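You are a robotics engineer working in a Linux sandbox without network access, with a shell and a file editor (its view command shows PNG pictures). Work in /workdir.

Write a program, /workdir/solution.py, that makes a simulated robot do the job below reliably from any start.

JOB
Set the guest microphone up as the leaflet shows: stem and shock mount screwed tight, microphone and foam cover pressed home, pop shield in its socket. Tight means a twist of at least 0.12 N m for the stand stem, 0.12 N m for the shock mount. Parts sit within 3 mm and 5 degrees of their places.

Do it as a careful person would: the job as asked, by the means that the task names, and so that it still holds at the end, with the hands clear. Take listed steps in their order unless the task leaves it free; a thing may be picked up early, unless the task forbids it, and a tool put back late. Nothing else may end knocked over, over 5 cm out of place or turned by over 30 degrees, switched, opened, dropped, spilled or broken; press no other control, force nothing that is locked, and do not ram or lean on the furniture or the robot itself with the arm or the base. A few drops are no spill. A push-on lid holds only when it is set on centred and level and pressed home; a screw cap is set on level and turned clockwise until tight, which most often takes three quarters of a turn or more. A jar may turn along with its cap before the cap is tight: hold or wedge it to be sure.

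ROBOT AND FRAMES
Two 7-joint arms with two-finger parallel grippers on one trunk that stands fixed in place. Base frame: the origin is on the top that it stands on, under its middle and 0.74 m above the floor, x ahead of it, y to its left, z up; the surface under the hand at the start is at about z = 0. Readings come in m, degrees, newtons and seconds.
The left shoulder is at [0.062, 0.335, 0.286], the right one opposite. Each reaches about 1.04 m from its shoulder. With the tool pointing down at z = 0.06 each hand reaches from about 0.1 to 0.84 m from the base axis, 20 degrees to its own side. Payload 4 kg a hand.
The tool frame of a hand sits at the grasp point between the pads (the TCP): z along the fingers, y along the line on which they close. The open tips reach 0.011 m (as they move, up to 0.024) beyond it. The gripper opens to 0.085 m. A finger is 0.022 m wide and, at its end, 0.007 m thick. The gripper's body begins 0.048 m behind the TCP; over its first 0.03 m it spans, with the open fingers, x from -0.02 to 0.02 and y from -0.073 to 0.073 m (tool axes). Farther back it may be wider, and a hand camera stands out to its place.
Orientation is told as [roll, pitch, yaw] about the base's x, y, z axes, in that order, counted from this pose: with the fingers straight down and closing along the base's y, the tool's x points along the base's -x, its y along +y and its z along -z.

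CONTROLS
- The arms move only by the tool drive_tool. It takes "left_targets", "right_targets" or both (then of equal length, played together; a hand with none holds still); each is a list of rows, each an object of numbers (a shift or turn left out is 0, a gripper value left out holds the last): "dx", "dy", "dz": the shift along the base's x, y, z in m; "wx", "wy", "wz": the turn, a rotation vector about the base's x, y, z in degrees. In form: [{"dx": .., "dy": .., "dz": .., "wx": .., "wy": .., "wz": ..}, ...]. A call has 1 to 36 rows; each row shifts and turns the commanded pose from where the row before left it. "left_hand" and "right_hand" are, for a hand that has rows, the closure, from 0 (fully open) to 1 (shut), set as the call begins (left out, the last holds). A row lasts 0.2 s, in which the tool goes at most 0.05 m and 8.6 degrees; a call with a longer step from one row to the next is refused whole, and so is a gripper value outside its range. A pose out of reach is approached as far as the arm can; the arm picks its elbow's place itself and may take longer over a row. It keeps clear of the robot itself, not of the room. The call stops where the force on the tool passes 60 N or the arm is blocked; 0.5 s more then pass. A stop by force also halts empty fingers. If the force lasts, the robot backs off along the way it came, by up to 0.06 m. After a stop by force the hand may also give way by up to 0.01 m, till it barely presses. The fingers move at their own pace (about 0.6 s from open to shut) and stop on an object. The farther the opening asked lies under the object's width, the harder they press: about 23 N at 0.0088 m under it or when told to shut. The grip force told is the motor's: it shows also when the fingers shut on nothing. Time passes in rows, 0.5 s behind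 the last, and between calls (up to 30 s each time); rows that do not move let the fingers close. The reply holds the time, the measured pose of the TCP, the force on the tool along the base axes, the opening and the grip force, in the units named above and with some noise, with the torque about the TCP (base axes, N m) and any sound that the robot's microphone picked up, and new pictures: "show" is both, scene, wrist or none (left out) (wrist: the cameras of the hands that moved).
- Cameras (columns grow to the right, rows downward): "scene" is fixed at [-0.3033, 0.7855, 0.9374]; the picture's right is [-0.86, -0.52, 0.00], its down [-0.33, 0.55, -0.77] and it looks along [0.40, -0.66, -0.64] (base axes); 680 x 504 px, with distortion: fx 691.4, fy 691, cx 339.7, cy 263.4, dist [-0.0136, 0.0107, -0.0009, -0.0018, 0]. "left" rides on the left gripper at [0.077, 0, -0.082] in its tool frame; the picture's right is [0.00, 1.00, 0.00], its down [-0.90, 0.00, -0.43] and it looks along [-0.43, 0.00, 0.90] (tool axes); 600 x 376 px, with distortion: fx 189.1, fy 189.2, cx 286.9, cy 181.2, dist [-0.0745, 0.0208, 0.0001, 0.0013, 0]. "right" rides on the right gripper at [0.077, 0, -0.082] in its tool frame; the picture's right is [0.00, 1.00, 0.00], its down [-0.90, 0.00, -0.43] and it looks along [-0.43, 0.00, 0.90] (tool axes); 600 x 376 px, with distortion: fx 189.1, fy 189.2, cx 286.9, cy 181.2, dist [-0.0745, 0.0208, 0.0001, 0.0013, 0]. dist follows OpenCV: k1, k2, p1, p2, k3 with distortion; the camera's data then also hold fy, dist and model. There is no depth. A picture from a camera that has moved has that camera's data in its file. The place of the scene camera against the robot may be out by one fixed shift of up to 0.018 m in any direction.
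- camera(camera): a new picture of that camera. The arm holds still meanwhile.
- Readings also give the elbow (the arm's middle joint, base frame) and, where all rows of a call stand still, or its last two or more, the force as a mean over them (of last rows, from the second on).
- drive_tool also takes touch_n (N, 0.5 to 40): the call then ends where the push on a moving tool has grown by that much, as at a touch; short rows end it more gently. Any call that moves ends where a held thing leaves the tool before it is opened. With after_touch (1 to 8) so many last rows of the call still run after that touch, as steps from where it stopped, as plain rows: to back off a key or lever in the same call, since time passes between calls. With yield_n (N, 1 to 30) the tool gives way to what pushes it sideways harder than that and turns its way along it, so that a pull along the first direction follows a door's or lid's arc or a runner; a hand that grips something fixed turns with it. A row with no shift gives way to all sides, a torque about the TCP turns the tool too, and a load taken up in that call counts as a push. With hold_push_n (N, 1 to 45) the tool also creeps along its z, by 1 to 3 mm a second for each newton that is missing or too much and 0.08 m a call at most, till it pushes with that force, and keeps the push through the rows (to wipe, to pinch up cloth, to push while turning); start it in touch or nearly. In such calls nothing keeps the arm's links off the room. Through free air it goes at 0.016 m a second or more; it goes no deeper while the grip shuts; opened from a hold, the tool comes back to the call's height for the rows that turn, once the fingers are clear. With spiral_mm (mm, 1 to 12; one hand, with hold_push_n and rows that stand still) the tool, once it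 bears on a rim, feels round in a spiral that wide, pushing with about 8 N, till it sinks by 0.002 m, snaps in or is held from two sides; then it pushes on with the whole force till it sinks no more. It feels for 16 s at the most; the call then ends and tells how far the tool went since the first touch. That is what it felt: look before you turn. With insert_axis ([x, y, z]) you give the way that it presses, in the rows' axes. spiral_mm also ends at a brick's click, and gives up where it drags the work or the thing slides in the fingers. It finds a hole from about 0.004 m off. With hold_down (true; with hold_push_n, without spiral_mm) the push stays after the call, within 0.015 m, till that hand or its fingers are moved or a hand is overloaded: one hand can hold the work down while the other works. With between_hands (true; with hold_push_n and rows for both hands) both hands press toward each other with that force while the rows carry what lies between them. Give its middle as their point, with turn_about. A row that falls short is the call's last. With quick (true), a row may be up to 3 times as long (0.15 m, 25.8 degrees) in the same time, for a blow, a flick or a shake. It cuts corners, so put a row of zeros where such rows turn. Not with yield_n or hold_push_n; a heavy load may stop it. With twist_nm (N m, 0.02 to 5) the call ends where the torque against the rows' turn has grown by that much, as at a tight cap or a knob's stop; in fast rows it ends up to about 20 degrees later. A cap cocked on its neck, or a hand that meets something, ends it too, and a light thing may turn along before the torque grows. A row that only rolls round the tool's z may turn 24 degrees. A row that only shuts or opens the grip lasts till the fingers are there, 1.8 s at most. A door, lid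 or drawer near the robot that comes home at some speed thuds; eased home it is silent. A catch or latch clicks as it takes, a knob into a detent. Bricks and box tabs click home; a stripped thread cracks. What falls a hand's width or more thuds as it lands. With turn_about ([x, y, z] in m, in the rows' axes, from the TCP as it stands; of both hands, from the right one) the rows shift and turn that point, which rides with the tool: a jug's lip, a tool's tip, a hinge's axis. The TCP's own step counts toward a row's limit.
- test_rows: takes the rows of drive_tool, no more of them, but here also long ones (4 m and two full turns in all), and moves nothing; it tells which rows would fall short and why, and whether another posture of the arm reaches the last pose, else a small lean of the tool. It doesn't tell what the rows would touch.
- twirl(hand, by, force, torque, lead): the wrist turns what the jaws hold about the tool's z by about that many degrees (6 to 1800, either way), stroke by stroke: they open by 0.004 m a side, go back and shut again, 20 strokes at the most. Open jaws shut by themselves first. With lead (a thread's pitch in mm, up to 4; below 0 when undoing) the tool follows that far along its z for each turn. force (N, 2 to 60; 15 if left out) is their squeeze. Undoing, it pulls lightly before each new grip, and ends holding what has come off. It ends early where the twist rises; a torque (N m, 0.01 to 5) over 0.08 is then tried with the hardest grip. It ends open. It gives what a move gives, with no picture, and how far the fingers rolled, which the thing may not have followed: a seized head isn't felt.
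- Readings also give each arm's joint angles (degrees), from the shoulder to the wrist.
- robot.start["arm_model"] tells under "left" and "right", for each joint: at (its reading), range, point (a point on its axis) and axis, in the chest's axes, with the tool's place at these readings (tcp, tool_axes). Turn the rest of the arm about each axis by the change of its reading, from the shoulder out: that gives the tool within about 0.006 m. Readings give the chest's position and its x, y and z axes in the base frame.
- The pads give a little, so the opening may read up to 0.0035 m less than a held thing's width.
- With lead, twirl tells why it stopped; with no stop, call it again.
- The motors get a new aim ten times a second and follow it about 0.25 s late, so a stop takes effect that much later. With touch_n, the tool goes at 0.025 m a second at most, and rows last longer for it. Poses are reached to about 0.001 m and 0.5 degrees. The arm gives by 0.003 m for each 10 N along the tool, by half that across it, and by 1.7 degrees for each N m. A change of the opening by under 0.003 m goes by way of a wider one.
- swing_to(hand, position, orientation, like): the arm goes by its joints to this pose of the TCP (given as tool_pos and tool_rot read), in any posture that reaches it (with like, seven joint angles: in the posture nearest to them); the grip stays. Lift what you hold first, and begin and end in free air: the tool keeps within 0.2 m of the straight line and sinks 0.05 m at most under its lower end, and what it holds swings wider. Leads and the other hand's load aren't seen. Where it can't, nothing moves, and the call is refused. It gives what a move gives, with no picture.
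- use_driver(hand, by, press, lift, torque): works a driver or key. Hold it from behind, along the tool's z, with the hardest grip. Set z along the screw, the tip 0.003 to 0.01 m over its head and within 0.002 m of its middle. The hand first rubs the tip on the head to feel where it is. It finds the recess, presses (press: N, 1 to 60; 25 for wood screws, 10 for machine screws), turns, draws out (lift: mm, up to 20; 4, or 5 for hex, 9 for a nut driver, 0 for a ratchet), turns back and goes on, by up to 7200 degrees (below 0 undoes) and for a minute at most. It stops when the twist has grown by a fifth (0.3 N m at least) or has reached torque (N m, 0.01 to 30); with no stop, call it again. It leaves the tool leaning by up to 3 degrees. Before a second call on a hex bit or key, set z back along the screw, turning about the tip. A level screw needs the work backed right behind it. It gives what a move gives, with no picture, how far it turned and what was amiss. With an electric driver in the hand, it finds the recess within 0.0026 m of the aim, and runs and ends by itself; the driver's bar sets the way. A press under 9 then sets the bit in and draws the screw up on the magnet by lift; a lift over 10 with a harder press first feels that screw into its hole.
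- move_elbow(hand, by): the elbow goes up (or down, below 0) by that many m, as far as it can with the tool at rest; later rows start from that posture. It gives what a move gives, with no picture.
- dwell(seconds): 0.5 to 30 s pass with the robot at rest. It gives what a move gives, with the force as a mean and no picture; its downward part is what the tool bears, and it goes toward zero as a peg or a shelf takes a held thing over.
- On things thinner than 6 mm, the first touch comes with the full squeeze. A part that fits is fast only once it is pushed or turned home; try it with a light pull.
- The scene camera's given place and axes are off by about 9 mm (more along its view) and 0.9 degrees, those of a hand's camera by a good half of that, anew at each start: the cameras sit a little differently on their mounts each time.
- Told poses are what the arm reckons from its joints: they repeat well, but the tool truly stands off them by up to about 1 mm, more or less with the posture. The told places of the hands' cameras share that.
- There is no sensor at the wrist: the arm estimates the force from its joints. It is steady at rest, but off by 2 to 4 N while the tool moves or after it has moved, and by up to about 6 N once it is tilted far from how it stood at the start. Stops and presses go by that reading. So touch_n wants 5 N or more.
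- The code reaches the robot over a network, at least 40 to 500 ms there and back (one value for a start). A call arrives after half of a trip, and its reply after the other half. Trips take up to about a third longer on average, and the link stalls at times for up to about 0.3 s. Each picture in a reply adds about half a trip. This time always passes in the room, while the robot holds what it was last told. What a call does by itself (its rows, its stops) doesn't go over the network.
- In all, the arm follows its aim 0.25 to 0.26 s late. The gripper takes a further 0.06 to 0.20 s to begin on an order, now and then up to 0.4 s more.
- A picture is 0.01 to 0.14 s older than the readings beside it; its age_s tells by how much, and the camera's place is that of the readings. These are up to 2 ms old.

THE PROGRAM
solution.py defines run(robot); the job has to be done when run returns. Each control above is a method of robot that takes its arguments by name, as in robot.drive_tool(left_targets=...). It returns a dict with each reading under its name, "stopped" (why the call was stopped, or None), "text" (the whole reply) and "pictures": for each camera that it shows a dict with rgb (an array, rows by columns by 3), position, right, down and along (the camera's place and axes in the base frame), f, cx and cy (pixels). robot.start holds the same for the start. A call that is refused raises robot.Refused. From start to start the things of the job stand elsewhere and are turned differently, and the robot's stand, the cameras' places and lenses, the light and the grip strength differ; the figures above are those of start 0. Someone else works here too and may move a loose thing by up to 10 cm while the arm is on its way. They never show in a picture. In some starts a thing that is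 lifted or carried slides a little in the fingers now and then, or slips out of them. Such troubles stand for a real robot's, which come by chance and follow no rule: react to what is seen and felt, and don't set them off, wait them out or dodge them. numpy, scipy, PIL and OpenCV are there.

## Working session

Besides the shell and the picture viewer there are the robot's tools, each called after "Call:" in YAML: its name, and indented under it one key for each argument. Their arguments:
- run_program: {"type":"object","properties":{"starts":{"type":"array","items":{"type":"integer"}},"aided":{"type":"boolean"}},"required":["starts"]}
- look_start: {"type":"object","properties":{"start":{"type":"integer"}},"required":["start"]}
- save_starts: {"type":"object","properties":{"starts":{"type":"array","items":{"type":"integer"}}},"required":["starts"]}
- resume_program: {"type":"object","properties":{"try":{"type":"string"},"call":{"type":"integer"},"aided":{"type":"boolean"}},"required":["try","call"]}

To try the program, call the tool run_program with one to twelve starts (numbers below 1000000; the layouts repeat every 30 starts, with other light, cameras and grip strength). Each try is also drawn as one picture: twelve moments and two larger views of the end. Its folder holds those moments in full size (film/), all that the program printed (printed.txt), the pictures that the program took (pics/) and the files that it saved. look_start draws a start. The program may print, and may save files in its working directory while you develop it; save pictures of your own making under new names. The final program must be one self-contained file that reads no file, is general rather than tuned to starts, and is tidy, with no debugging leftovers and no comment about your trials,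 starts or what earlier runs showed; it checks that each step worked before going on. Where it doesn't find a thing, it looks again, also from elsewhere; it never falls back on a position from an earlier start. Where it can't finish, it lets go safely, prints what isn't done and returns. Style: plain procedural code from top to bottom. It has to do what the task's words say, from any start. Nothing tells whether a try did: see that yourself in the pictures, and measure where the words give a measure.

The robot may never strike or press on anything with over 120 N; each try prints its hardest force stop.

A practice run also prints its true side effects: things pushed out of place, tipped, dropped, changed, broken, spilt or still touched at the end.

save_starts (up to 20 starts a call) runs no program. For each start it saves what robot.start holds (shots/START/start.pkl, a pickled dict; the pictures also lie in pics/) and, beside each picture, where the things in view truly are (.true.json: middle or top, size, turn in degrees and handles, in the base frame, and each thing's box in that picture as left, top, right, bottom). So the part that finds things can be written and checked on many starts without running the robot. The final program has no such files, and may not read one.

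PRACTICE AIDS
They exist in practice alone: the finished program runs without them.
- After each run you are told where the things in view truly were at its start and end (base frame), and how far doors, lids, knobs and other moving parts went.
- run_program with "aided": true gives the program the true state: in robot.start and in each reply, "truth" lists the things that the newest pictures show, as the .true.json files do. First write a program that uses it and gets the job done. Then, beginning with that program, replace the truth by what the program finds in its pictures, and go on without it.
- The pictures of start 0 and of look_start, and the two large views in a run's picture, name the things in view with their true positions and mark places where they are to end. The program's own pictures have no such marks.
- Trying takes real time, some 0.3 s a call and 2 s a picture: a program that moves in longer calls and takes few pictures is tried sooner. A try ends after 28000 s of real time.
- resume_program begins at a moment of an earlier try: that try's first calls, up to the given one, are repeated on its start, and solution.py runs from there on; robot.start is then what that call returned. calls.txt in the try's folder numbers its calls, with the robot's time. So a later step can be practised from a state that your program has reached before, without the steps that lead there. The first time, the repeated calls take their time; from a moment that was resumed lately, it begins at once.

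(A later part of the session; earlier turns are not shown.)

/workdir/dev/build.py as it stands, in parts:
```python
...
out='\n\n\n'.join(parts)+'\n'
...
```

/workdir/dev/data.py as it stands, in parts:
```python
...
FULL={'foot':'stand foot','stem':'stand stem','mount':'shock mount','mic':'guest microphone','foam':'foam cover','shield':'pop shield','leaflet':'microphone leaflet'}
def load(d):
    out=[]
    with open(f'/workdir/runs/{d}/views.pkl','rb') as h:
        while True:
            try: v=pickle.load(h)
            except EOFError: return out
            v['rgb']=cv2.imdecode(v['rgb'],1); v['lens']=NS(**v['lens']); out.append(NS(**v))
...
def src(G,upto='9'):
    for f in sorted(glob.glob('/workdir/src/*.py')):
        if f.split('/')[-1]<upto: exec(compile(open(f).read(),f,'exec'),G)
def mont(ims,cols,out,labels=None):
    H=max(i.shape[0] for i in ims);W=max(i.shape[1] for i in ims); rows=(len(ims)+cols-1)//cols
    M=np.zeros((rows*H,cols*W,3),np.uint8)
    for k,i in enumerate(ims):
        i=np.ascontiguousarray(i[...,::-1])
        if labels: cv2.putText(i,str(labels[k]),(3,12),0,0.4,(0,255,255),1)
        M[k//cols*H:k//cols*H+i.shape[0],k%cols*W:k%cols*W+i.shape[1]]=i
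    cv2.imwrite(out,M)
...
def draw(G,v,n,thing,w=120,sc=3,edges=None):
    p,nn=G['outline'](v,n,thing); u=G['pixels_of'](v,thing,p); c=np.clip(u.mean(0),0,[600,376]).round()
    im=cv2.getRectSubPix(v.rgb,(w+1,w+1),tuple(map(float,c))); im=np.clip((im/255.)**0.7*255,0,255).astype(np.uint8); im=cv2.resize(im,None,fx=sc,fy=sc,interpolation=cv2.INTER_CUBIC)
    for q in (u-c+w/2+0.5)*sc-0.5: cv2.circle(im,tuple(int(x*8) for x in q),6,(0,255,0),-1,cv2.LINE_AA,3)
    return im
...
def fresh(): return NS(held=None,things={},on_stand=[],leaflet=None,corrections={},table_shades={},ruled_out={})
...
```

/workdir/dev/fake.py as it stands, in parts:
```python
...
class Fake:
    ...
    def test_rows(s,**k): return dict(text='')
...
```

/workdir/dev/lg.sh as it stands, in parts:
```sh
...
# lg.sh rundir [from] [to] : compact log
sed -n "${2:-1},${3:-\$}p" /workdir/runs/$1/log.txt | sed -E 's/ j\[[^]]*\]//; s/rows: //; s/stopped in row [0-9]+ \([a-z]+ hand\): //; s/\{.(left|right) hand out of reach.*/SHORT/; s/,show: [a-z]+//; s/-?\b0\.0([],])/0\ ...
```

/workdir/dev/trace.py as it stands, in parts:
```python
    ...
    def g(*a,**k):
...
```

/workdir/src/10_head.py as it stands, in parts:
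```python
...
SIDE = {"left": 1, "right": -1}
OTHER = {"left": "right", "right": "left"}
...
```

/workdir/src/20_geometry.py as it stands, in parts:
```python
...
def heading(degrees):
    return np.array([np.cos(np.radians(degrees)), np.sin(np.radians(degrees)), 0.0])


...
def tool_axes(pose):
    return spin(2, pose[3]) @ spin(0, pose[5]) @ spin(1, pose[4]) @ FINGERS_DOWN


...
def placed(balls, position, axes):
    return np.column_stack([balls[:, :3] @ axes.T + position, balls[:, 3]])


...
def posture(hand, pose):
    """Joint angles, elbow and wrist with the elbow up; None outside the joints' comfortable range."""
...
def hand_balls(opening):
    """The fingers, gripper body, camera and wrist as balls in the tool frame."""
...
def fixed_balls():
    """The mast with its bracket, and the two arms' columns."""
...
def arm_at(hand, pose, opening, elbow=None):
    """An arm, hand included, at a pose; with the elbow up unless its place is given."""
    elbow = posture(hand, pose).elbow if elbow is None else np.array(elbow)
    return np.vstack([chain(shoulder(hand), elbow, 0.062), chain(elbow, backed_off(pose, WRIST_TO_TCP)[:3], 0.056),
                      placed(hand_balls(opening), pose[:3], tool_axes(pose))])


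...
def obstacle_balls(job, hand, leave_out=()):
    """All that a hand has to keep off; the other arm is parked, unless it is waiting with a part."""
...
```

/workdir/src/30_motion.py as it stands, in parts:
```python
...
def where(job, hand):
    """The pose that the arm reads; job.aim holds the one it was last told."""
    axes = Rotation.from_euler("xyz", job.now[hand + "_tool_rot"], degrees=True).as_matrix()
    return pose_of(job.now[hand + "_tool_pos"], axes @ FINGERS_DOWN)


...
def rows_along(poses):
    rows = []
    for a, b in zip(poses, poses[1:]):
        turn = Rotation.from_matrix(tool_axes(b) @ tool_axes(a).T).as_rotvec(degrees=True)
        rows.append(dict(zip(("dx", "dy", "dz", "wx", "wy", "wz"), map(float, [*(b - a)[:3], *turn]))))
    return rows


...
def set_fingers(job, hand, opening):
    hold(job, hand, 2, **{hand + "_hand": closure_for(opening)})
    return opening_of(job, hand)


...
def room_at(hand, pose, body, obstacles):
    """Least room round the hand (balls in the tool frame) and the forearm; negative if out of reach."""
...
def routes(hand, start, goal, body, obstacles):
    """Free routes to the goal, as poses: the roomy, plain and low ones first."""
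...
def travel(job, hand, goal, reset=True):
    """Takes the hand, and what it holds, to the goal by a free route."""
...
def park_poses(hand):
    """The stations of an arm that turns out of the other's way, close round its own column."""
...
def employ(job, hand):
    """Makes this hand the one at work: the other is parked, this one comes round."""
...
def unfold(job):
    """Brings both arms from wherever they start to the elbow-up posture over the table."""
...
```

```bash
cd /workdir && cat dev/data.py dev/hook.py dev/build.py
```

```text
import pickle,glob,sys,re,numpy as np,cv2
from types import SimpleNamespace as NS
FULL={'foot':'stand foot','stem':'stand stem','mount':'shock mount','mic':'guest microphone','foam':'foam cover','shield':'pop shield','leaflet':'microphone leaflet'}
def load(d):
    out=[]
    with open(f'/workdir/runs/{d}/views.pkl','rb') as h:
        while True:
            try: v=pickle.load(h)
            except EOFError: return out
            v['rgb']=cv2.imdecode(v['rgb'],1); v['lens']=NS(**v['lens']); out.append(NS(**v))
def dirs():
    D={}
    for d in sorted(glob.glob('/workdir/runs/01[89]_*')+glob.glob('/workdir/runs/020_*')): D[int(d.split('start')[1])]=d.split('/')[-1]
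    return dict(sorted(D.items()))
def src(G,upto='9'):
    for f in sorted(glob.glob('/workdir/src/*.py')):
        if f.split('/')[-1]<upto: exec(compile(open(f).read(),f,'exec'),G)
def mont(ims,cols,out,labels=None):
    H=max(i.shape[0] for i in ims);W=max(i.shape[1] for i in ims); rows=(len(ims)+cols-1)//cols
    M=np.zeros((rows*H,cols*W,3),np.uint8)
    for k,i in enumerate(ims):
        i=np.ascontiguousarray(i[...,::-1])
        if labels: cv2.putText(i,str(labels[k]),(3,12),0,0.4,(0,255,255),1)
        M[k//cols*H:k//cols*H+i.shape[0],k%cols*W:k%cols*W+i.shape[1]]=i
    cv2.imwrite(out,M)
def truething(G,v,n):
    t=v.truth[FULL[n]]; c=np.array(t['centre']); h=G['heading']
    if t['tilt']>30: return None
    return G['thing_at'](np.r_[c[:2],t['foot_top_z'][0]]-(0.0025*h(t['yaw']) if n=='foot' else 0),t['yaw'])
def draw(G,v,n,thing,w=120,sc=3,edges=None):
    p,nn=G['outline'](v,n,thing); u=G['pixels_of'](v,thing,p); c=np.clip(u.mean(0),0,[600,376]).round()
    im=cv2.getRectSubPix(v.rgb,(w+1,w+1),tuple(map(float,c))); im=np.clip((im/255.)**0.7*255,0,255).astype(np.uint8); im=cv2.resize(im,None,fx=sc,fy=sc,interpolation=cv2.INTER_CUBIC)
    for q in (u-c+w/2+0.5)*sc-0.5: cv2.circle(im,tuple(int(x*8) for x in q),6,(0,255,0),-1,cv2.LINE_AA,3)
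    return im
def truething(G,v,n):
    t=v.truth[FULL[n]]; c=np.array(t['centre']); h=G['heading']
    if t['tilt']>30:
        y=t['yaw']+LYING.get((n,int(t['yaw'])),90); return G['thing_at'](c-h(y)*G['length_of'](n)/2,y,90)
    return G['thing_at'](np.r_[c[:2],t['foot_top_z'][0]]-(0.0025*h(t['yaw']) if n=='foot' else 0),t['yaw'])
LYING={('stem',-51):-90,('mic',143):-90}
def trueleaflet(G,v):
    t=v.truth['microphone leaflet']; y=t['yaw']+90; return G['thing_at'](np.array(t['centre'])*[1,1,0]-G['heading'](y)*0.193/2,y)
def calibrated(G,s):
    C=pickle.load(open('/workdir/dev/cal.pkl','rb')); V=load(dirs()[s])
    for v in V[::-1]: v.truth={**V[-1].truth,**v.truth}
    for v in V: G['aim_camera'](v,C[s,v.hand]); v.smooth=cv2.GaussianBlur(v.rgb.astype(np.float32)@G['OPPONENT_COLOURS'].T,(0,0),0.7)
    return V
def fresh(): return NS(held=None,things={},on_stand=[],leaflet=None,corrections={},table_shades={},ruled_out={})
def surveyed(G,s):
    V=load(dirs()[s]); job=fresh()
    for v in V[::-1]: v.truth={**V[-1].truth,**v.truth}
    return job,[G['develop'](job,v) for v in V if v.tag=='survey'],V
# ---- dev hook
import json,pickle,time as _time,traceback
TRUTH={}; LOG=[None]
def log(*a):
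    print(*[np.round(x,4).tolist() if isinstance(x,np.ndarray) else (round(float(x),4) if isinstance(x,(float,np.floating)) else x) for x in a],file=LOG[0],flush=True)
def tlog(*names):
    for n in names:
        t=TRUTH.get(FULL.get(n,n))
        if t: log('    TRUE',n,t['centre'],'yaw',t['yaw'],'tilt',t['tilt'],t['foot_top_z'])
FULL={'foot':'stand foot','stem':'stand stem','mount':'shock mount','mic':'guest microphone','foam':'foam cover','shield':'pop shield','leaflet':'microphone leaflet'}
class Spy:
    def __init__(s,r):
        s.r=r; s.start=r.start; s.Refused=r.Refused; s.n=0; s.cpu=_time.process_time(); s.pics=[]
        for t in r.start.get('truth',[]): TRUTH[t['name']]=t
    def __getattr__(s,name):
        def f(**k):
            s.n+=1; cpu=_time.process_time()-s.cpu
            d={}; h=k.get('hand')
            for a,v in k.items():
                if a.endswith('_targets'):
                    h=a[:-8]; d['rows']=(len(v),[round(sum(r.get(x,0) for r in v),4 if x[0]=='d' else 1) for x in ('dx','dy','dz','wx','wy','wz')])
                elif a!='hand': d[a]=np.round(v,3).tolist() if isinstance(v,(list,float)) else v
            try: r=getattr(s.r,name)(**k)
            except s.r.Refused as e:
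                log(s.n,name,d,'REFUSED',e); raise
            s.cpu=_time.process_time()
            for t in r.get('truth',[]): TRUTH[t['name']]=t
            c=f' cpu{cpu:.1f}' if cpu>0.5 else ''
            if name=='test_rows':
                if 'fall short' in r['text']: log(s.n,'test_rows',h,d,r['text'][-260:],c)
                return r
            if h is None or h+'_tool_pos' not in r: log(s.n,name,d,c); return r
            std={'stopped','text','time','truth','pictures','chest position','chest axes'}
            ex={a:v for a,v in r.items() if a not in std and not a.startswith('stopped in') and 'joints allow' not in a and not (a.split('_',1)[0] in ('left','right') and a.split('_',1)[-1] in ('tool_pos','tool_rot','contact_force','moment','opening','gripper_force','joint angles','elbow','mean force'))}
            log(f"{s.n} [{r['time']}]{c} {name[:5]} {h[0]} {str(d).replace(chr(39),'')} -> p{r[h+'_tool_pos']} r{r[h+'_tool_rot']} F{r[h+'_contact_force']} M{r[h+'_moment']} o{r[h+'_opening']} j{[round(x) for x in r[h+'_joint angles']]}".replace(', ',','),(r['stopped'] or '')[:150],ex or '')
            return r
        return f
def hooked(inner):
    def run(robot):
        LOG[0]=open('log.txt','w')
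        try: inner(Spy(robot))
        except Exception: log(traceback.format_exc()); print(traceback.format_exc()[-500:])
    return run
import sys,glob
parts=[open(f).read().rstrip('\n') for f in sorted(glob.glob('/workdir/src/*.py'))]
out='\n\n\n'.join(parts)+'\n'
if sys.argv[1]!='final':
    out+='\n\n'+open('/workdir/dev/hook.py').read()
    for f in sys.argv[2:]: out+='\n\n'+open('/workdir/dev/'+f).read()
    out+='\n\nrun=hooked(run)\n'
open('/workdir/solution.py','w').write(out); compile(out,'solution.py','exec'); print(len(out.split('\n')),'lines')
```

```bash
cd /workdir/dev && cat > s1.py <<'EOF'
from data import *
G={}; src(G)
ims=[];lab=[]
for s in (1,2,3,4,5,7,8,10):
    V=load(f'022_start{s}')
    vs=[v for v in V if v.tag=='seen_height' and v.on_stand==['stem']]
    for v in (vs[0],vs[1]):
        job=fresh(); job.corrections=v.corrections; job.table_shades=v.shades
        G['develop'](job,v)
        foot=G['refine'](job,[v],'foot',NS(**v.things['foot']))
        z=v.truth[FULL['stem']]['foot_top_z'][0]
        t=NS(base=foot.base+[0,0,z],axes=foot.axes)
        ims.append(draw(G,v,'stem',t,w=90,sc=3)); lab.append(f'{s} z{z}')
mont(ims,4,'/workdir/pics/a.png',lab)
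EOF
python s1.py
```

```text
(no output)
```

View /workdir/pics/a.png

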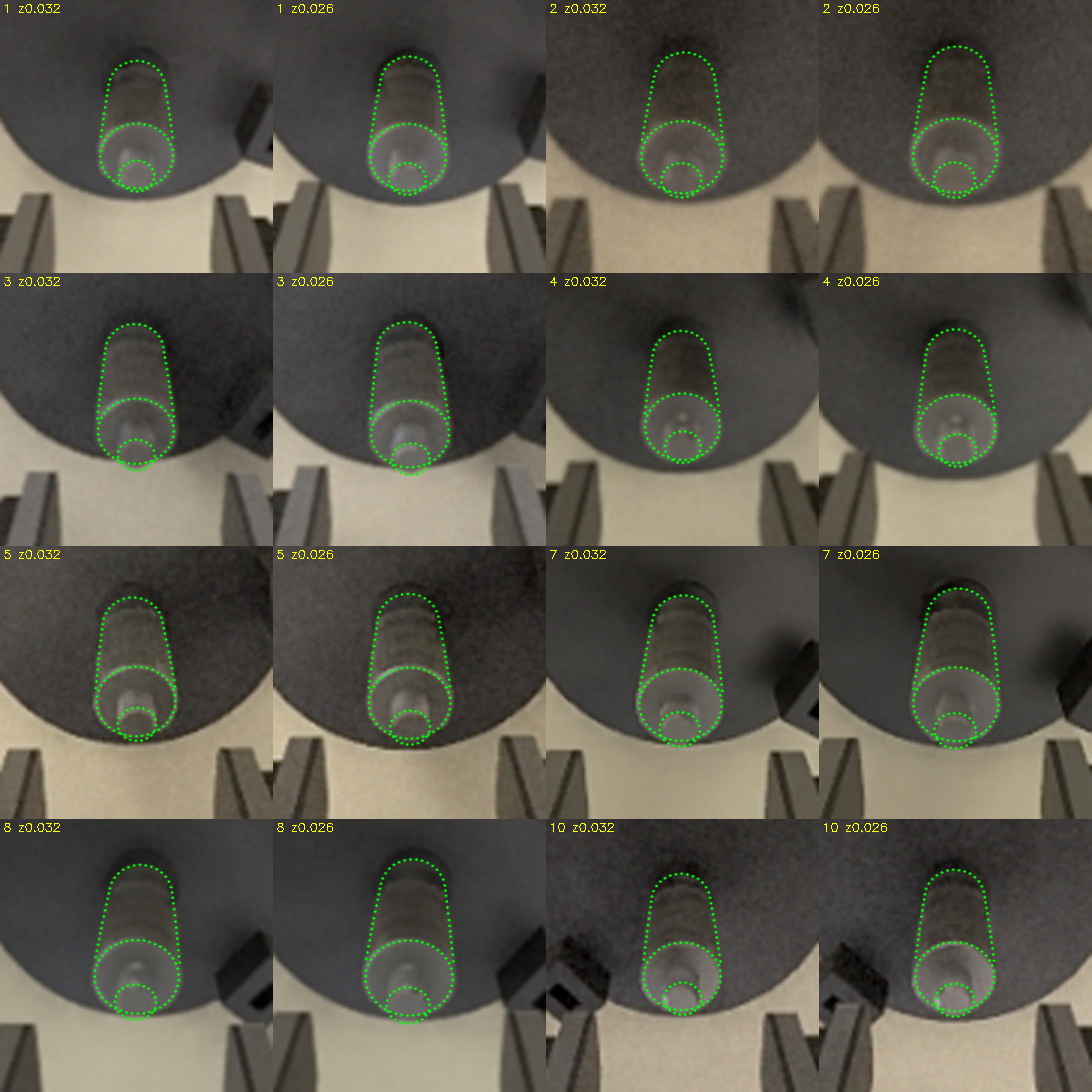

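```bash
cd /workdir && n=$(grep -n '> install shield' runs/022_start9/log.txt | head -1 | cut -d: -f1); sed -n "$n,+52p" runs/022_start9/log.txt | sed -E 's/rows: //; s/,show: [a-z]+//; s/ M\[[^]]*\]//; s/\b0\.([0-9])/.\1/g' | cut -c1-290; grep -E '^ *9[: ]' layouts.txt
```

```text
> install shield
>> fetch shield
>>> locate shield
333 [953.8] drive r {(19,[.0836,-.3441,.0185,.3,1.5,-84.6])} -> p[.1422,-.1866,.2882] r[.0,.3,120.1] F[.1,-.2,-1.2] o0.07 j[56,-19,-3,125,-1,74,-118]  
334 [954.6] drive r {(1,[.0,.0,.0,.0,.0,.0])} -> p[.1422,-.1866,.2879] r[.0,.3,120.1] F[.0,-.2,-.7] o0.07 j[56,-19,-3,125,-1,74,-118]  
  = recognise shield mid[.1701,-.2331,.128] z0.0130 y99.1 t0.0 q0.94 TRUE [.169,-.234,.128] y-81.0 t0 z0.013 cpu4.5
>>> take shield
335 [960.8] cpu4.7 drive r {(2,[.0,.0,.0,.0,.0,.0]),right_hand: .694} -> p[.1422,-.1866,.2879] r[.0,.3,120.1] F[-.5,.1,-1.5] o0.0258 j[56,-19,-3,125,-1,74,-118]  
337 [965.1] drive r {(18,[.0436,-.0437,-.0064,6.1,12.7,69.1])} -> p[.1863,-.2305,.2816] r[.2,-15.0,-171.0] F[-.1,-2.2,-1.0] o0.0258 j[68,-10,33,121,-1,81,-26]  
338 [966.0] drive r {(1,[.0,.0,.0,.0,.0,.0])} -> p[.1863,-.2304,.2821] r[.2,-14.9,-171.0] F[.1,-2.7,-.9] o0.0258 j[68,-10,33,121,-1,81,-27]  
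339 [967.0] drive r {(1,[-.0002,.0,-.0,-.0,-.0,.1])} -> p[.1863,-.2304,.2821] r[.2,-14.9,-170.5] F[-.1,-2.3,-.4] o0.0258 j[68,-10,33,121,-1,81,-26]  
340 [970.2] drive r {(13,[-.0155,-.0025,-.0586,.0,.0,.0]),touch_n: 9} -> p[.1708,-.2332,.2229] r[.2,-14.9,-170.5] F[-.8,-1.5,.2] o0.0255 j[67,-7,33,132,-2,68,-24]  
341 [971.6] drive r {(2,[.0,.0,.0,.0,.0,.0]),right_hand: 1.0} -> p[.1704,-.2323,.2229] r[.2,-14.9,-170.5] F[.2,-1.8,-.3] o0.0099 j[67,-7,33,131,-2,68,-24]  
342 [973.4] drive r {(6,[.0,.0,.045,.0,.0,.0])} -> p[.1699,-.2327,.2682] r[.2,-14.9,-170.5] F[.8,-1.1,-3.0] o0.0099 j[66,-12,30,125,-1,78,-28]  
  = take shield held shield base[.0531,-.0,.2031] axis[-.257,.0,-.966] mid[.1691,-.2332,.1733] z0.0583 y-80.4 t0.2 q-1.00 TRUE [.169,-.233,.173] y-81.0 t0 z0.058 cpu0.2
>> line_up
343 test_rows right {'rows': (36, [-.1352, .4491, .0079, -11.4, 4.4, 195.3])} right hand would fall short: row 36 (row 36: the arm would meet the other arm; short by .026 m and 5.0 degrees; no clear posture reaches the last pose from here; it does with the tool turned by [13.0, 6.0, 4.0] d
344 test_rows right {'rows': (36, [-.1352, .4491, .0079, .1, .0, 195.3])} right hand would fall short: row 32, 33, 34, 35, 36 (row 32: the arm would meet the other arm; short by .011 m and 2.0 degrees; no clear posture reaches the last pose from here; it does with the tool turned by [13.0,
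345 test_rows right {'rows': (36, [-.1352, .4491, .0079, -8.9, 14.9, 195.3])} right hand would fall short: row 36 (row 36: the arm would meet the other arm; short by .034 m and 11.0 degrees; no clear posture reaches the last pose from here; it does with the tool turned by [13.0, 6.0, 4.0] 
347 [977.1] drive r {(5,[.0351,.0095,.1403,.8,-4.9,-.0])} -> p[.205,-.2237,.4093] r[.0,-9.8,-170.6] F[.1,-.2,-1.0] o0.0099 j[69,-15,28,100,1,102,-33]  
348 [978.0] move_ r {by: .4} -> p[.205,-.2237,.4088] r[.1,-9.8,-170.7] F[.2,-.6,-.9] o0.0099 j[69,-15,28,100,1,102,-33]  {'right hand out of reach, approached as far as the arm can': 'row 1'}
349 [980.6] swing r {position: [.205,-.224,.408],orientation: [.0,-10.0,-170.794],like: [30.133,-11.648,.0,98.865,-3.637,102.111,-21.399]} -> p[.2048,-.2239,.4084] r[-.2,-10.1,-170.6] F[.5,-.6,-2.1] o0.0099 j[32,-12,2,99,-3,102,-21]  
350 test_rows right {'rows': (36, [-.1701, .4399, -.1325, -11.6, 2.2, 195.1])} right hand would fall short: row 36 (row 36: the arm would meet the other arm; short by .014 m and 8.0 degrees; no clear posture reaches the last pose from here; it does with the tool turned by [13.0, 6.0, 4.0] 
351 test_rows right {'rows': (36, [-.1701, .4399, -.1325, -2.6, -.9, 195.2])} right hand would fall short: row 32, 33, 34, 35, 36 (row 32: the arm would meet the other arm; short by .031 m and 7.0 degrees; no clear posture reaches the last pose from here; it does with the tool turned by [1
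352 test_rows right {'rows': (36, [-.1701, .4399, -.1325, -11.6, 2.2, 195.1])} right hand would fall short: row 36 (row 36: the arm would meet the other arm; short by .014 m and 8.0 degrees; no clear posture reaches the last pose from here; it does with the tool turned by [13.0, 6.0, 4.0] 
!! SETBACK in travel right : no free way for the right hand
> regain_footing
353 [983.4] drive r {(3,[.0,.0,.02,.0,.0,.0])} -> p[.2048,-.2238,.4284] r[-.1,-10.1,-170.7] F[1.2,-.8,-2.6] o0.0099 j[32,-12,2,95,-4,106,-22]  
> install shield
>> fetch shield
>> line_up
354 test_rows right {'rows': (36, [-.1701, .4399, -.1525, -11.6, 2.2, 195.1])} right hand would fall short: row 36 (row 36: the arm would meet the other arm; short by .014 m and 8.0 degrees; no clear posture reaches the last pose from here; it does with the tool turned by [13.0, 6.0, 4.0] 
355 test_rows right {'rows': (36, [-.1701, .4399, -.1525, -2.6, -.9, 195.2])} right hand would fall short: row 32, 33, 34, 35, 36 (row 32: the arm would meet the other arm; short by .031 m and 7.0 degrees; no clear posture reaches the last pose from here; it does with the tool turned by [1
356 test_rows right {'rows': (36, [-.1701, .4399, -.1525, -11.6, 2.2, 195.1])} right hand would fall short: row 36 (row 36: the arm would meet the other arm; short by .014 m and 8.0 degrees; no clear posture reaches the last pose from here; it does with the tool turned by [13.0, 6.0, 4.0] 
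358 [985.7] drive r {(1,[.0359,.0091,-.0036,.7,-5.0,-.0])} -> p[.2413,-.2141,.4245] r[.1,-5.1,-170.7] F[-.3,-.6,-1.7] o0.0099 j[32,-10,2,94,-2,101,-21]  
359 [986.6] swing r {position: [.241,-.215,.425],orientation: [-.099,-5.05,-170.626],like: [29.844,-10.01,.0,93.982,-1.89,100.72,-20.75]} -> p[.2405,-.2143,.4246] r[.1,-5.0,-170.6] F[-.4,-.3,-.9] o0.0099 j[29,-10,-1,94,-2,101,-20]  
360 test_rows right {'rows': (36, [-.2058, .4303, -.1487, 13.0, -57.2, 194.9])} right hand would fall short: row 36 (row 36: the arm would meet the other arm; short by .008 m and 1.0 degrees; no clear posture reaches the last pose from here; it does with the tool turned by [13.0, 6.0, 4.0]
361 test_rows right {'rows': (36, [-.2058, .4303, -.1487, -5.5, -1.6, 195.1])} right hand would fall short: row 32, 33, 34, 35, 36 (row 32: the arm would meet the other arm; short by .031 m and 7.0 degrees; no clear posture reaches the last pose from here; it does with the tool turned by [
362 test_rows right {'rows': (36, [-.2058, .4303, -.1487, 2.9, -53.2, 196.6])} right hand would fall short: row 36 (row 36: the arm would meet the other arm; short by .007 m and 1.0 degrees; no clear posture reaches the last pose from here; it does with the tool turned by [13.0, 6.0, 4.0] 
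!! SETBACK in travel right : no free way for the right hand
> regain_footing
363 [989.7] drive r {(3,[.0,.0,.02,.0,.0,.0])} -> p[.24,-.2144,.4452] r[.1,-5.1,-170.6] F[.0,.3,-1.9] o0.0099 j[29,-10,-1,90,-2,104,-20]  
> install shield
>> fetch shield
>> line_up
364 test_rows right {'rows': (36, [-.2058, .4303, -.1687, -14.2, 1.2, 194.9])} right hand would fall short: row 36 (row 36: the arm would meet the other arm; short by .011 m and 7.0 degrees; no clear posture reaches the last pose from here; it does with the tool turned by [13.0, 6.0, 4.0] 
365 test_rows right {'rows': (36, [-.2058, .4303, -.1687, -5.5, -1.6, 195.1])} right hand would fall short: row 32, 33, 34, 35, 36 (row 32: the arm would meet the other arm; short by .031 m and 7.0 degrees; no clear posture reaches the last pose from here; it does with the tool turned by [
366 test_rows right {'rows': (36, [-.2058, .4303, -.1687, -14.2, 1.2, 194.9])} right hand would fall short: row 36 (row 36: the arm would meet the other arm; short by .011 m and 7.0 degrees; no clear posture reaches the last pose from here; it does with the tool turned by [13.0, 6.0, 4.0] 
368 [992.2] drive r {(1,[.0355,.0102,-.0012,.9,-4.9,.0])} -> p[.2765,-.2045,.4437] r[.0,-.2,-170.5] F[-.7,-1.0,-1.3] o0.0099 j[28,-8,-1,89,0,100,-20]  
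369 [993.1] swing r {position: [.276,-.204,.443],orientation: [.0,.0,-170.591],like: [30.231,-8.224,.0,88.932,-.0,99.292,-20.822]} -> p[.2757,-.2037,.4437] r[.0,-.1,-170.5] F[.9,-1.3,-.3] o0.0099 j[28,-8,-1,89,0,99,-20]  
370 test_rows right {'rows': (36, [-.241, .4197, -.1678, 33.2, -16.7, 198.5])} right hand would fall short: row 36 (row 36: the arm would meet the other arm; short by .006 m and 1.0 degrees; no clear posture reaches the last pose from here; it does with the tool turned by [13.0, 6.0, 4.0] 
371 test_rows right {'rows': (36, [-.241, .4197, -.1678, -8.3, -2.5, 195.0])} right hand would fall short: row 32, 33, 34, 35, 36 (row 32: the arm would meet the other arm; short by .026 m and 6.0 degrees; no clear posture reaches the last pose from here; it does with the tool turned by [1
372 test_rows right {'rows': (36, [-.241, .4197, -.1678, .1, -55.8, 196.2])} right hand would fall short: row 36 (row 36: the arm would meet the other arm; short by .007 m and 1.0 degrees; no clear posture reaches the last pose from here; it does with the tool turned by [13.0, 6.0, 4.0] de
```

```bash
cd /workdir && cat dev/fake.py dev/f3.py dev/f4.py dev/par.sh
```

```text
# kinematic stand-in for planning tests: perception is replaced by the true state
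import pickle,sys,glob,json,time,copy,numpy as np
sys.path.insert(0,'/workdir/dev'); import data
from types import SimpleNamespace as NS
from scipy.spatial.transform import Rotation
G={}; data.src(G); g=NS(**G)
def stock(s):
    return pickle.load(open('/workdir/dev/stocks.pkl','rb'))[s]
class Fake:
    class Refused(Exception): pass
    def __init__(s,world):
        s.world=world; s.pose={h:np.array([0.28,0.17*k,0.4,0,0,0.]) for h,k in g.SIDE.items()}; s.open={h:0.0852 for h in g.SIDE}; s.held=None; s.t=0; s.drop=None; s.turned={}; s.events=[]; s.minroom=(1,None)
        s.start=s.reply()
    def reply(s,**k):
        r=dict(stopped=None,text='',time=s.t)
        for h,p in s.pose.items():
            a=G['posture'](h,p); s.last=getattr(s,'last',{}); a=a or s.last.get(h); s.last[h]=a
            r[h+'_tool_pos']=p[:3].tolist(); r[h+'_tool_rot']=Rotation.from_matrix(g.tool_axes(p)@g.FINGERS_DOWN).as_euler('xyz',degrees=True).tolist()
            r[h+'_opening']=s.open[h]; r[h+'_elbow']=a.elbow.tolist(); r[h+'_joint angles']=a.joints; r[h+'_contact_force']=[0,0,0]
        r.update(k); return r
    def test_rows(s,**k): return dict(text='')
    def move_elbow(s,**k): return s.reply()
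    def swing_to(s,hand,position,orientation,like):
        s.pose[hand]=g.pose_of(position,Rotation.from_euler('xyz',orientation,degrees=True).as_matrix()@g.FINGERS_DOWN); s.t+=3; return s.reply()
    def twirl(s,hand,by,**k):
        n=s.near(hand); s.t+=9; done=min(by,1440-s.turned.get(n,0)); s.turned[n]=s.turned.get(n,0)+done; s.pose[hand][3]=g.wrap(s.pose[hand][3]-done)
        s.world[n].base[2]=g.PARTS[n].seat+0.006*(1-s.turned[n]/1440)
        return s.reply(stopped='torque asked for' if done<by else None,**{'fingers rolled':done})
    def near(s,h):
        best=None
        for n,t in s.world.items():
            if n=='foot': continue
            loc=(s.pose[h][:3]-t.base)@t.axes
            if np.hypot(*loc[:2])<0.022 and 0.02<loc[2]<g.length_of(n): best=n
        return best
    def drive_tool(s,touch_n=None,show=None,**k):
        heard=''
        for h in g.SIDE:
            if h+'_hand' in k:
                o=0.0852*(1-k[h+'_hand']); n=s.near(h) if not s.held or s.held.hand!=h else s.held.name
                if n:
                    z=((s.pose[h][:3]-s.world[n].base)@s.world[n].axes)[2]; w=g.PARTS[n].width if n!='shield' or z>0.16 else 0.0166 if z<0.07 else 0.006
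                    if o<w: o=w; s.held=G['grasp_of'](h,n,s.world[n],s.pose[h],w); s.travelled=0
                    elif s.held and s.held.hand==h: s.held=None
                s.open[h]=o; s.t+=0.6
            for r in k.get(h+'_targets',[]):
                v=[r.get(x,0) for x in('dx','dy','dz','wx','wy','wz')]; p=s.pose[h]; s.t+=0.2
                assert np.linalg.norm(v[:3])<=0.05 and (np.linalg.norm(v[3:])<=8.6 or (np.linalg.norm(v[3:])<=24 and np.linalg.norm(v[:3])<1e-9)),v
                p=s.pose[h]=g.pose_of(p[:3]+v[:3],Rotation.from_rotvec(v[3:],degrees=True).as_matrix()@g.tool_axes(p))
                if s.held and s.held.hand==h:
                    n=s.held.name; t=s.world[n]=NS(base=p[:3]+g.tool_axes(p)@s.held.base,axes=g.tool_axes(p)@s.held.axes); s.travelled+=np.hypot(*v[:2])
                    if s.drop and s.drop(s,n): s.held=None; s.open[h]=0; return s.reply(stopped='the held thing left the tool')
                    if touch_n and g.stands(t) and g.gap(t.base,s.world['foot'].base)<0.07 and t.base[2]<g.PARTS[n].seat:
                        s.pose[h][2]+=g.PARTS[n].seat-t.base[2]; t.base[2]=g.PARTS[n].seat; return s.reply(stopped='force changed',heard='snap')
        s.t+=0.7; return s.reply()
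def simulate(layout,drop=None,verbose=False,done=(),edit=None,skip=()):
    S=copy.deepcopy(stock(layout)); world=S['world']
    if edit: edit(world,S)
    R=Fake(world); R.drop=drop; R.S=S; J=[]
    def cp(t,q=1.0): return NS(base=t.base.copy(),axes=t.axes.copy(),quality=q,match=[1.0])
    def take_stock(job):
        J.append(job); job.table=S['table']; job.wood=S['wood']; job.leaflet=S['leaflet']; job.wall=S['wall']; job.things={n:cp(t) for n,t in world.items()}; G['map_boards'](job)
        for n in done: job.on_stand.append(n); job.things[n]=G['seat_of'](job,n); world[n]=cp(job.things[n])
        if 'after' in S: S['after'](job,world)
        R.job=job
    def take_view(job,hand): R.t+=1; return NS(hand=hand,tool=G['where'](job,hand))
    def recognise(job,view,name,near): return cp(world[name]) if g.gap(g.middle_of(name,world[name]),near)<0.16 else None
    def guess_place(job,views,name): job.things[name]=cp(world[name]); return True
    def stand_in(job,view): G['set_stand'](job,cp(world['foot'])); return True
    G.update(take_stock=take_stock,take_view=take_view,recognise=recognise,guess_place=guess_place,stand_in=stand_in,fit_held=lambda job,v:True,
             refine=lambda job,v,name,thing,**k:cp(world[name]),seen_height=lambda job,h,n:world[n].base[2],unfold=lambda job:None)
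    if 'orig' not in G:
        G['orig']={n:G[n] for n in 'install take set_down hand_over travel line_up look_at fetch'.split()}
    def wrap(n):
        def f(job,*a,**k):
            if n=='install' and a[0] in list(done)+list(skip): return
            if time.process_time()-t0>60: raise TimeoutError
            if n in('take','set_down','hand_over'): R.events.append(n[0]+(':'+a[0] if n=='take' else ''))
            try:
                r=G['orig'][n](job,*a,**k)
                if n=='take': R.events[-1]+=f"{job.held.hand[0].upper()}{g.slant_of(R.pose[job.held.hand]):.0f}"
                return r
            except (G['Setback'],G['Slip']) as e:
                if not getattr(e,'told',0):
                    R.events.append(f'!{n}:{str(e)[:22]}'); e.told=1
                    if verbose: verbose(n,job,a,e)
                raise
        return f
    for n in G['orig']: G[n]=wrap(n)
    out=[]; G['print']=lambda *a:out.append(a[0]); t0=time.process_time()
    try: G['run'](R)
    except TimeoutError: out.append('TIMEOUT')
    R.out=out; R.cpu=time.process_time()-t0; return R
def squeeze(ev):
    o=[]
    for e in ev:
        if o and o[-1][0]==e: o[-1][1]+=1
        else: o.append([e,1])
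    return ' '.join(e+(f'x{k}' if k>1 else '') for e,k in o)
if __name__=='__main__':
    for s in (map(int,sys.argv[1:]) if sys.argv[1:] else range(30)):
        R=simulate(s); print(s,f't{R.t:.0f} cpu{R.cpu:.0f}',squeeze(R.events)[:330],*R.out,flush=True)
from f4 import *
for name in os.environ.get('P','shield').split():
  order=list(g.PARTS)[1:]; from collections import Counter; C=Counter()
  for L in map(int,sys.argv[1:]):
    for rep in range(int(os.environ.get('N',2))):
        drop,st=dropper(L,rep,name); R=simulate(L,drop=drop,done=order[:order.index(name)],skip=order[order.index(name)+1:])
        ev=squeeze(R.events).replace('t:','').replace(name,''); ev=ev[ev.find('slipped')+7:]
        if R.out or R.cpu>15: print(name,f'{L}/{rep}',st.get('pose'),f'c{R.cpu:.0f}',ev[:110],'FAIL' if R.out else '',flush=True)
        else: C[(R.events.count('s'),R.events.count('h'))]+=1
  print(name,dict(C),flush=True)
from fake import *
import os,cv2
np.set_printoptions(precision=3,suppress=True,linewidth=200)
def dropper(L,rep,name):
    rng=np.random.default_rng(L*10+rep); st=dict(done=False,at=rng.uniform(0.02,0.22))
    def drop(R,n):
        if st['done'] or n!=name or R.travelled<st['at']: return False
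        c=g.middle_of(n,R.world[n])*[1,1,0]; job=R.job
        obs=G['obstacle_balls'](job,'left',leave_out=[n])
        for k in range(200):
            yaw=rng.uniform(0,360); p=c+np.r_[rng.normal(0,0.04+k*0.001,2),0]
            t=g.thing_at(p+g.thickness_of(n)*g.UP-g.heading(yaw)*g.length_of(n)/2,yaw,90)
            b=g.balls_of(n,t)
            if g.room_between(b,obs)>-0.003 and b[:,0].min()>0 and ((b[:,:3]-job.leaflet.base)@job.leaflet.axes)[:,0].max()<0: break
        R.world[n]=t; st['done']=True; st['pose']=(p.round(2)[:2].tolist(),round(yaw)); return True
    return drop,st
class Stop(Exception): pass
if __name__=='__main__':
  name=os.environ.get('P','shield'); order=list(g.PARTS)[1:]
  for a in sys.argv[1:]:
    L,rep=map(int,a.split('/')); drop,st=dropper(L,rep,name)
    def verbose(n,job,a,e):
        if isinstance(e,G['Slip']): return
        print(L,rep,n,e,st.get('pose'),'cpu',round(time.process_time()-t0))
        if n=='travel':
            hand,goal=a[0],np.array(a[1]); start=job.aim[hand]; body=G['body_of'](job,hand); obs=G['obstacle_balls'](job,hand)
            print('  ',hand,job.held and job.held.name,'start',start,round(g.room_at(hand,start,body,obs),3),'goal',goal,round(g.room_at(hand,goal,body,obs),3),g.station_of(hand,start),g.station_of(hand,goal))
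            a,b=g.station_of(hand,start),g.station_of(hand,goal); z=max(a[2],b[2],0.12)
            st_=[a,g.raised(a,z-a[2]),g.raised(b,z-b[2]),b]
            for pr in zip(st_,st_[1:]):
              for p in g.poses_between(hand,*pr):
                arm=g.posture(hand,p)
                if arm is None: print('     unreach',p); continue
                B=np.vstack([g.placed(body,p[:3],g.tool_axes(p)),np.linspace([*arm.elbow,0.06],[*arm.wrist,0.056],6)]); D=g.cdist(B[:,:3],obs[:,:3])-B[:,3:]-obs[:,3]; i,j=np.unravel_index(D.argmin(),D.shape)
                if D.min()<0.016: print('    ',p,round(D.min(),3),B[i],obs[j])
        if n=='take':
            t=job.things[name]
            for hand in g.SIDE:
                obs=G['obstacle_balls'](job,hand,leave_out=[name]); r=[]
                for pose,w in g.grip_poses(name,t):
                    gr=g.grasp_of(hand,name,t,pose,w); r.append((round(g.room_to_work(gr,pose,obs),3),round(g.slant_of(pose)),w,round(g.room_between(g.hand_balls(w+g.PLAY),g.balls_of(name,gr)),3)))
                print('  ',hand,len(r),sorted(r)[::-1][:6], 'can fit',G['can_fit'](job,g.top_grasp(hand,name)))
        raise Stop
    t0=time.process_time()
    try: simulate(L,drop=drop,done=order[:order.index(name)],verbose=verbose); print(L,rep,'ok',round(time.process_time()-t0))
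    except Stop: pass
#!/bin/bash
# par.sh script args... : split args over two processes
export OMP_NUM_THREADS=1 OPENBLAS_NUM_THREADS=1; s=$1; shift; A=(); B=(); k=0
for x in "$@"; do if ((k++%2)); then B+=($x); else A+=($x); fi; done
cd /workdir/dev; timeout ${T:-560} python $s "${A[@]}" > /tmp/a.txt 2>&1 & timeout ${T:-560} python $s "${B[@]}" > /tmp/b.txt 2>&1; wait; cat /tmp/a.txt /tmp/b.txt
```

```bash
cd /workdir && cat > dev/t4.py <<'EOF'
# probe the robot's own clearance rule with test_rows
def run(robot):
    job = SimpleNamespace(robot=robot, now=robot.start, heard="", busy=None, waiting=None, parked=set(), held=None, things={}, on_stand=[],
                          turned={}, ruled_out={}, corrections={}, table_shades={}, table=None, wood=None, leaflet=None,
                          boards=np.zeros((0, 4)), wall=np.zeros((0, 4)), shield_front=heading(0))
    job.aim = {hand: where(job, hand) for hand in SIDE}
    unfold(job); rng=np.random.default_rng(1); out=[]
    for hand in ('right','left'):
        employ(job,hand); set_fingers(job,hand,0.03); s=SIDE[hand]
        travel(job,hand,[0.25,0.0,0.35,0,0,0]); obs=obstacle_balls(job,hand); body=hand_balls(0.03); n=0
        while n<220:
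            p=np.array([rng.uniform(-0.08,0.25),rng.uniform(-0.45,0.45),rng.uniform(0.03,0.33),rng.uniform(-180,180),rng.choice([0,0,15,-15,30,-30,45,-45]),0])
            if posture(hand,p) is None or not -0.02<room_at(hand,p,body,obs)<0.0: continue
            q=p+[*(0.08*heading(rng.uniform(0,360))),0,0,0]
            if room_at(hand,q,body,obs)<0.045: continue
            r=next(routes(hand,job.aim[hand],q,body,obs),None)
            if r is None: continue
            picks=np.unique(np.linspace(0,len(r)-1,13).round().astype(int)); poses=[r[i] for i in picks]+list(np.linspace(q,p,25)[1:])
            try: t=robot.r.test_rows(**{hand+'_targets':rows_along(poses)})['text']
            except robot.Refused as e: continue
            out.append((hand,poses,t)); n+=1
        out.append((hand,None,dict(job.now,pictures=None)))
        pickle.dump(out,open('probe.pkl','wb'))
EOF
python dev/build.py dev t4.py
```

```text
1893 lines
```

Call:
run_program:
  starts: [9]
  aided: true

```text
start 9: the program ran to its end; ended at 165 s after 467 calls; force stops 0; side effects: none; picture: runs/023_start9/film.png
truly, at the start (base frame, m): stand foot middle [0.06, 0.161, 0.019], turned 115.0 degrees; pop shield middle [0.169, -0.234, 0.128], turned -81.0 degrees; stand stem middle [0.171, 0.544, 0.036], turned 99.0 degrees; shock mount middle [0.102, 0.493, 0.024], turned 23.0 degrees; guest microphone middle [0.149, -0.026, 0.058], turned 15.0 degrees; foam cover middle [0.221, -0.031, 0.027], turned -105.0 degrees; microphone leaflet middle [0.488, 0.006, 0.133], turned -105.0 degrees; frame rail middle [0.25, 0.94, 0.011], turned 1.0 degrees; frame rail middle [0.255, 0.995, 0.011], turned -1.0 degrees; teal block middle [0.245, 1.06, 0.038], turned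 -92.0 degrees; brown block middle [0.317, 1.08, 0.05], turned -87.0 degrees; parts block middle [0.161, -0.185, 0.019], turned -81.0 degrees; teal block middle [0.246, 1.13, 0.038], turned -85.0 degrees; peg board middle [0.195, 0.44, 0.011], turned -90.0 degrees
truly, at the end (base frame, m): stand foot middle [0.06, 0.161, 0.019], turned 115.0 degrees; pop shield middle [0.169, -0.234, 0.128], turned -81.0 degrees; stand stem middle [0.171, 0.544, 0.036], turned 99.0 degrees; shock mount middle [0.102, 0.493, 0.024], turned 23.0 degrees; guest microphone middle [0.149, -0.026, 0.058], turned 15.0 degrees; foam cover middle [0.221, -0.031, 0.027], turned -105.0 degrees; microphone leaflet middle [0.488, 0.006, 0.133], turned -105.0 degrees; parts block middle [0.161, -0.185, 0.019], turned -81.0 degrees
```

```bash
cd /workdir/dev && cat > p1.py <<'EOF'
from data import *
from collections import Counter
G={}; src(G); g=NS(**G); np.set_printoptions(precision=3,suppress=True,linewidth=200)
D=pickle.load(open('/workdir/runs/023_start9/probe.pkl','rb'))
now={h:t for h,p,t in D if p is None}
C=Counter(); R=[]
body=g.hand_balls(0.03)
for hand,poses,t in D:
    if poses is None: continue
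    o=g.OTHER[hand]; oth=g.arm_at(o,g.park_poses(o)[-1],0); obs=np.vstack([g.fixed_balls(),oth])
    m=re.search(r'fall short: row ([\d, ]+)[^(]*\(row \d+: ([^;]*); short by ([\d.]+)',t)
    if not m: C['ok']+=1; k=len(poses)-1; why='ok'; sh=0
    else: k=int(m.group(1).split(',')[0]); why=m.group(2); sh=float(m.group(3)); C[why,k>len(poses)-25]+=1
    if k<=len(poses)-25: continue
    p=poses[k]; arm=g.posture(hand,p)
    if arm is None: continue
    B=np.vstack([g.placed(body,p[:3],g.tool_axes(p)),np.linspace([*arm.elbow,0.06],[*arm.wrist,0.056],6)]); d=g.cdist(B[:,:3],obs[:,:3])-B[:,3:]-obs[:,3]; i,j=np.unravel_index(d.argmin(),d.shape)
    ob=obs[j]; cls='mast' if abs(ob[1])<0.1 and j<len(g.fixed_balls()) else 'own' if ob[1]*g.SIDE[hand]>0 else 'other'
    R.append((why,cls,d.min(),sh,i,body[i] if i<len(body) else None,ob,p))
print(C)
for why in {r[0] for r in R}:
  for cls in ('mast','own','other'):
    x=[r[2] for r in R if r[0]==why and r[1]==cls]
    if x: print(why,cls,len(x),np.percentile(x,[0,10,50,90,100]))
for r in sorted([r for r in R if r[0]!='ok'],key=lambda r:-r[2])[:25]: print(r[0][14:],r[1],round(r[2],3),r[3],r[5],r[6],r[7])
print(now['right']['left_elbow'],g.posture('left',g.park_poses('left')[-1]).elbow)
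EOF
python p1.py
```

```text
Counter({'ok': 320, ("the arm would meet the robot's body", True): 86, ('the arm would meet the other arm', True): 34})
ok mast 134 [-0.019 -0.016 -0.006 -0.002 -0.   ]
ok own 111 [-0.02  -0.016 -0.007 -0.002 -0.   ]
ok other 75 [-0.02  -0.017 -0.006 -0.001 -0.   ]
the arm would meet the other arm other 34 [-0.015 -0.013 -0.004  0.005  0.014]
the arm would meet the robot's body mast 40 [-0.02  -0.017 -0.008  0.001  0.005]
the arm would meet the robot's body own 26 [-0.02  -0.016 -0.005  0.006  0.011]
the arm would meet the robot's body other 20 [-0.006 -0.005  0.003  0.008  0.018]
meet the robot's body other 0.018 0.003 None [ 0.074 -0.316  0.537  0.062] [  0.137  -0.171   0.272  15.077 -30.      0.   ]
meet the other arm other 0.014 0.003 [ 0.062  0.028 -0.155  0.024] [ 0.072 -0.318  0.495  0.062] [  -0.011   -0.195    0.33  -177.649    0.       0.   ]
meet the other arm other 0.012 0.006 [ 0.    -0.04  -0.075  0.022] [ 0.06  -0.33   0.286  0.068] [-0.075 -0.259  0.226 40.11  45.     0.   ]
meet the other arm other 0.011 0.004 [ 0.     0.048 -0.052  0.019] [ 0.06  -0.33   0.286  0.068] [   0.014   -0.193    0.25  -155.326    0.       0.   ]
meet the robot's body own 0.011 0.004 [-0.007 -0.018  0.019  0.004] [0.06  0.33  0.08  0.048] [   0.141    0.366    0.083 -104.214  -45.       0.   ]
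meet the robot's body other 0.01 0.004 [ 0.     0.    -0.13   0.047] [ 0.06  -0.33   0.229  0.059] [   0.12    -0.274    0.096 -141.983  -15.       0.   ]
meet the robot's body other 0.008 0.004 [-0.007 -0.018  0.019  0.004] [0.06  0.33  0.13  0.048] [  0.115   0.272   0.132 157.335 -30.      0.   ]
meet the robot's body other 0.008 0.006 [-0.007  0.018  0.019  0.004] [ 0.06  -0.33   0.027  0.048] [   0.133   -0.295    0.045 -172.913  -45.       0.   ]
meet the robot's body own 0.006 0.004 [-0.007 -0.018  0.019  0.004] [0.06  0.33  0.13  0.048] [  0.088   0.253   0.151 137.067 -45.      0.   ]
meet the robot's body own 0.006 0.004 [-0.007  0.018  0.019  0.004] [0.06  0.33  0.16  0.048] [  0.132   0.289   0.166 121.089 -45.      0.   ]
meet the robot's body mast 0.005 0.003 [ 0.     0.    -0.092  0.04 ] [-0.054  0.     0.329  0.025] [ -0.037  -0.044   0.252  85.77  -15.      0.   ]
meet the robot's body own 0.005 0.005 [-0.007  0.018  0.019  0.004] [ 0.06  -0.33   0.2    0.055] [  0.126  -0.373   0.192 133.635 -30.      0.   ]
meet the robot's body own 0.005 0.003 [-0.007  0.018  0.019  0.004] [0.06  0.33  0.13  0.048] [  0.079   0.253   0.155  62.539 -30.      0.   ]
meet the other arm other 0.005 0.006 None [ 0.077 -0.313  0.579  0.062] [   0.03    -0.2      0.261 -116.876    0.       0.   ]
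meet the robot's body other 0.005 0.005 [-0.007 -0.018  0.019  0.004] [ 0.06  -0.33   0.2    0.055] [   0.144   -0.331    0.189 -137.527  -30.       0.   ]
meet the other arm other 0.005 0.005 None [0.072 0.318 0.495 0.062] [  -0.024    0.206    0.201 -177.15   -30.       0.   ]
meet the robot's body own 0.005 0.006 [-0.007 -0.018  0.019  0.004] [ 0.06  -0.33   0.13   0.048] [  0.008  -0.391   0.145  71.855 -45.      0.   ]
meet the robot's body other 0.005 0.003 [-0.007 -0.018  0.019  0.004] [0.06  0.33  0.13  0.048] [  0.082   0.252   0.134 130.942 -45.      0.   ]
meet the robot's body other 0.004 0.005 [ 0.     0.048 -0.052  0.019] [ 0.06  -0.33   0.16   0.048] [  0.121  -0.244   0.097 162.422 -15.      0.   ]
meet the robot's body other 0.004 0.004 [ 0.    -0.048 -0.052  0.019] [0.06  0.33  0.08  0.048] [  0.152   0.36    0.031 -63.338  45.      0.   ]
meet the other arm other 0.004 0.005 [ 0.     0.    -0.13   0.047] [ 0.06  -0.33   0.286  0.068] [  0.147  -0.32    0.158 161.598 -15.      0.   ]
meet the robot's body other 0.004 0.003 [ 0.    -0.048 -0.052  0.019] [ 0.06  -0.33   0.16   0.048] [   0.154   -0.396    0.126 -118.09   -45.       0.   ]
meet the other arm other 0.003 0.005 [ 0.     0.048 -0.052  0.019] [ 0.065 -0.325  0.37   0.062] [  0.024  -0.197   0.305 178.253 -30.      0.   ]
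meet the robot's body other 0.003 0.006 [ 0.     0.048 -0.052  0.019] [0.06  0.33  0.13  0.048] [  0.152   0.261   0.078  56.039 -15.      0.   ]
meet the other arm other 0.003 0.003 [ 0.    -0.048 -0.052  0.019] [ 0.062 -0.328  0.328  0.062] [ 0.009 -0.227  0.294 36.299 45.     0.   ]
[0.0779, 0.2999, 0.7049] [0.084 0.306 0.705]
```

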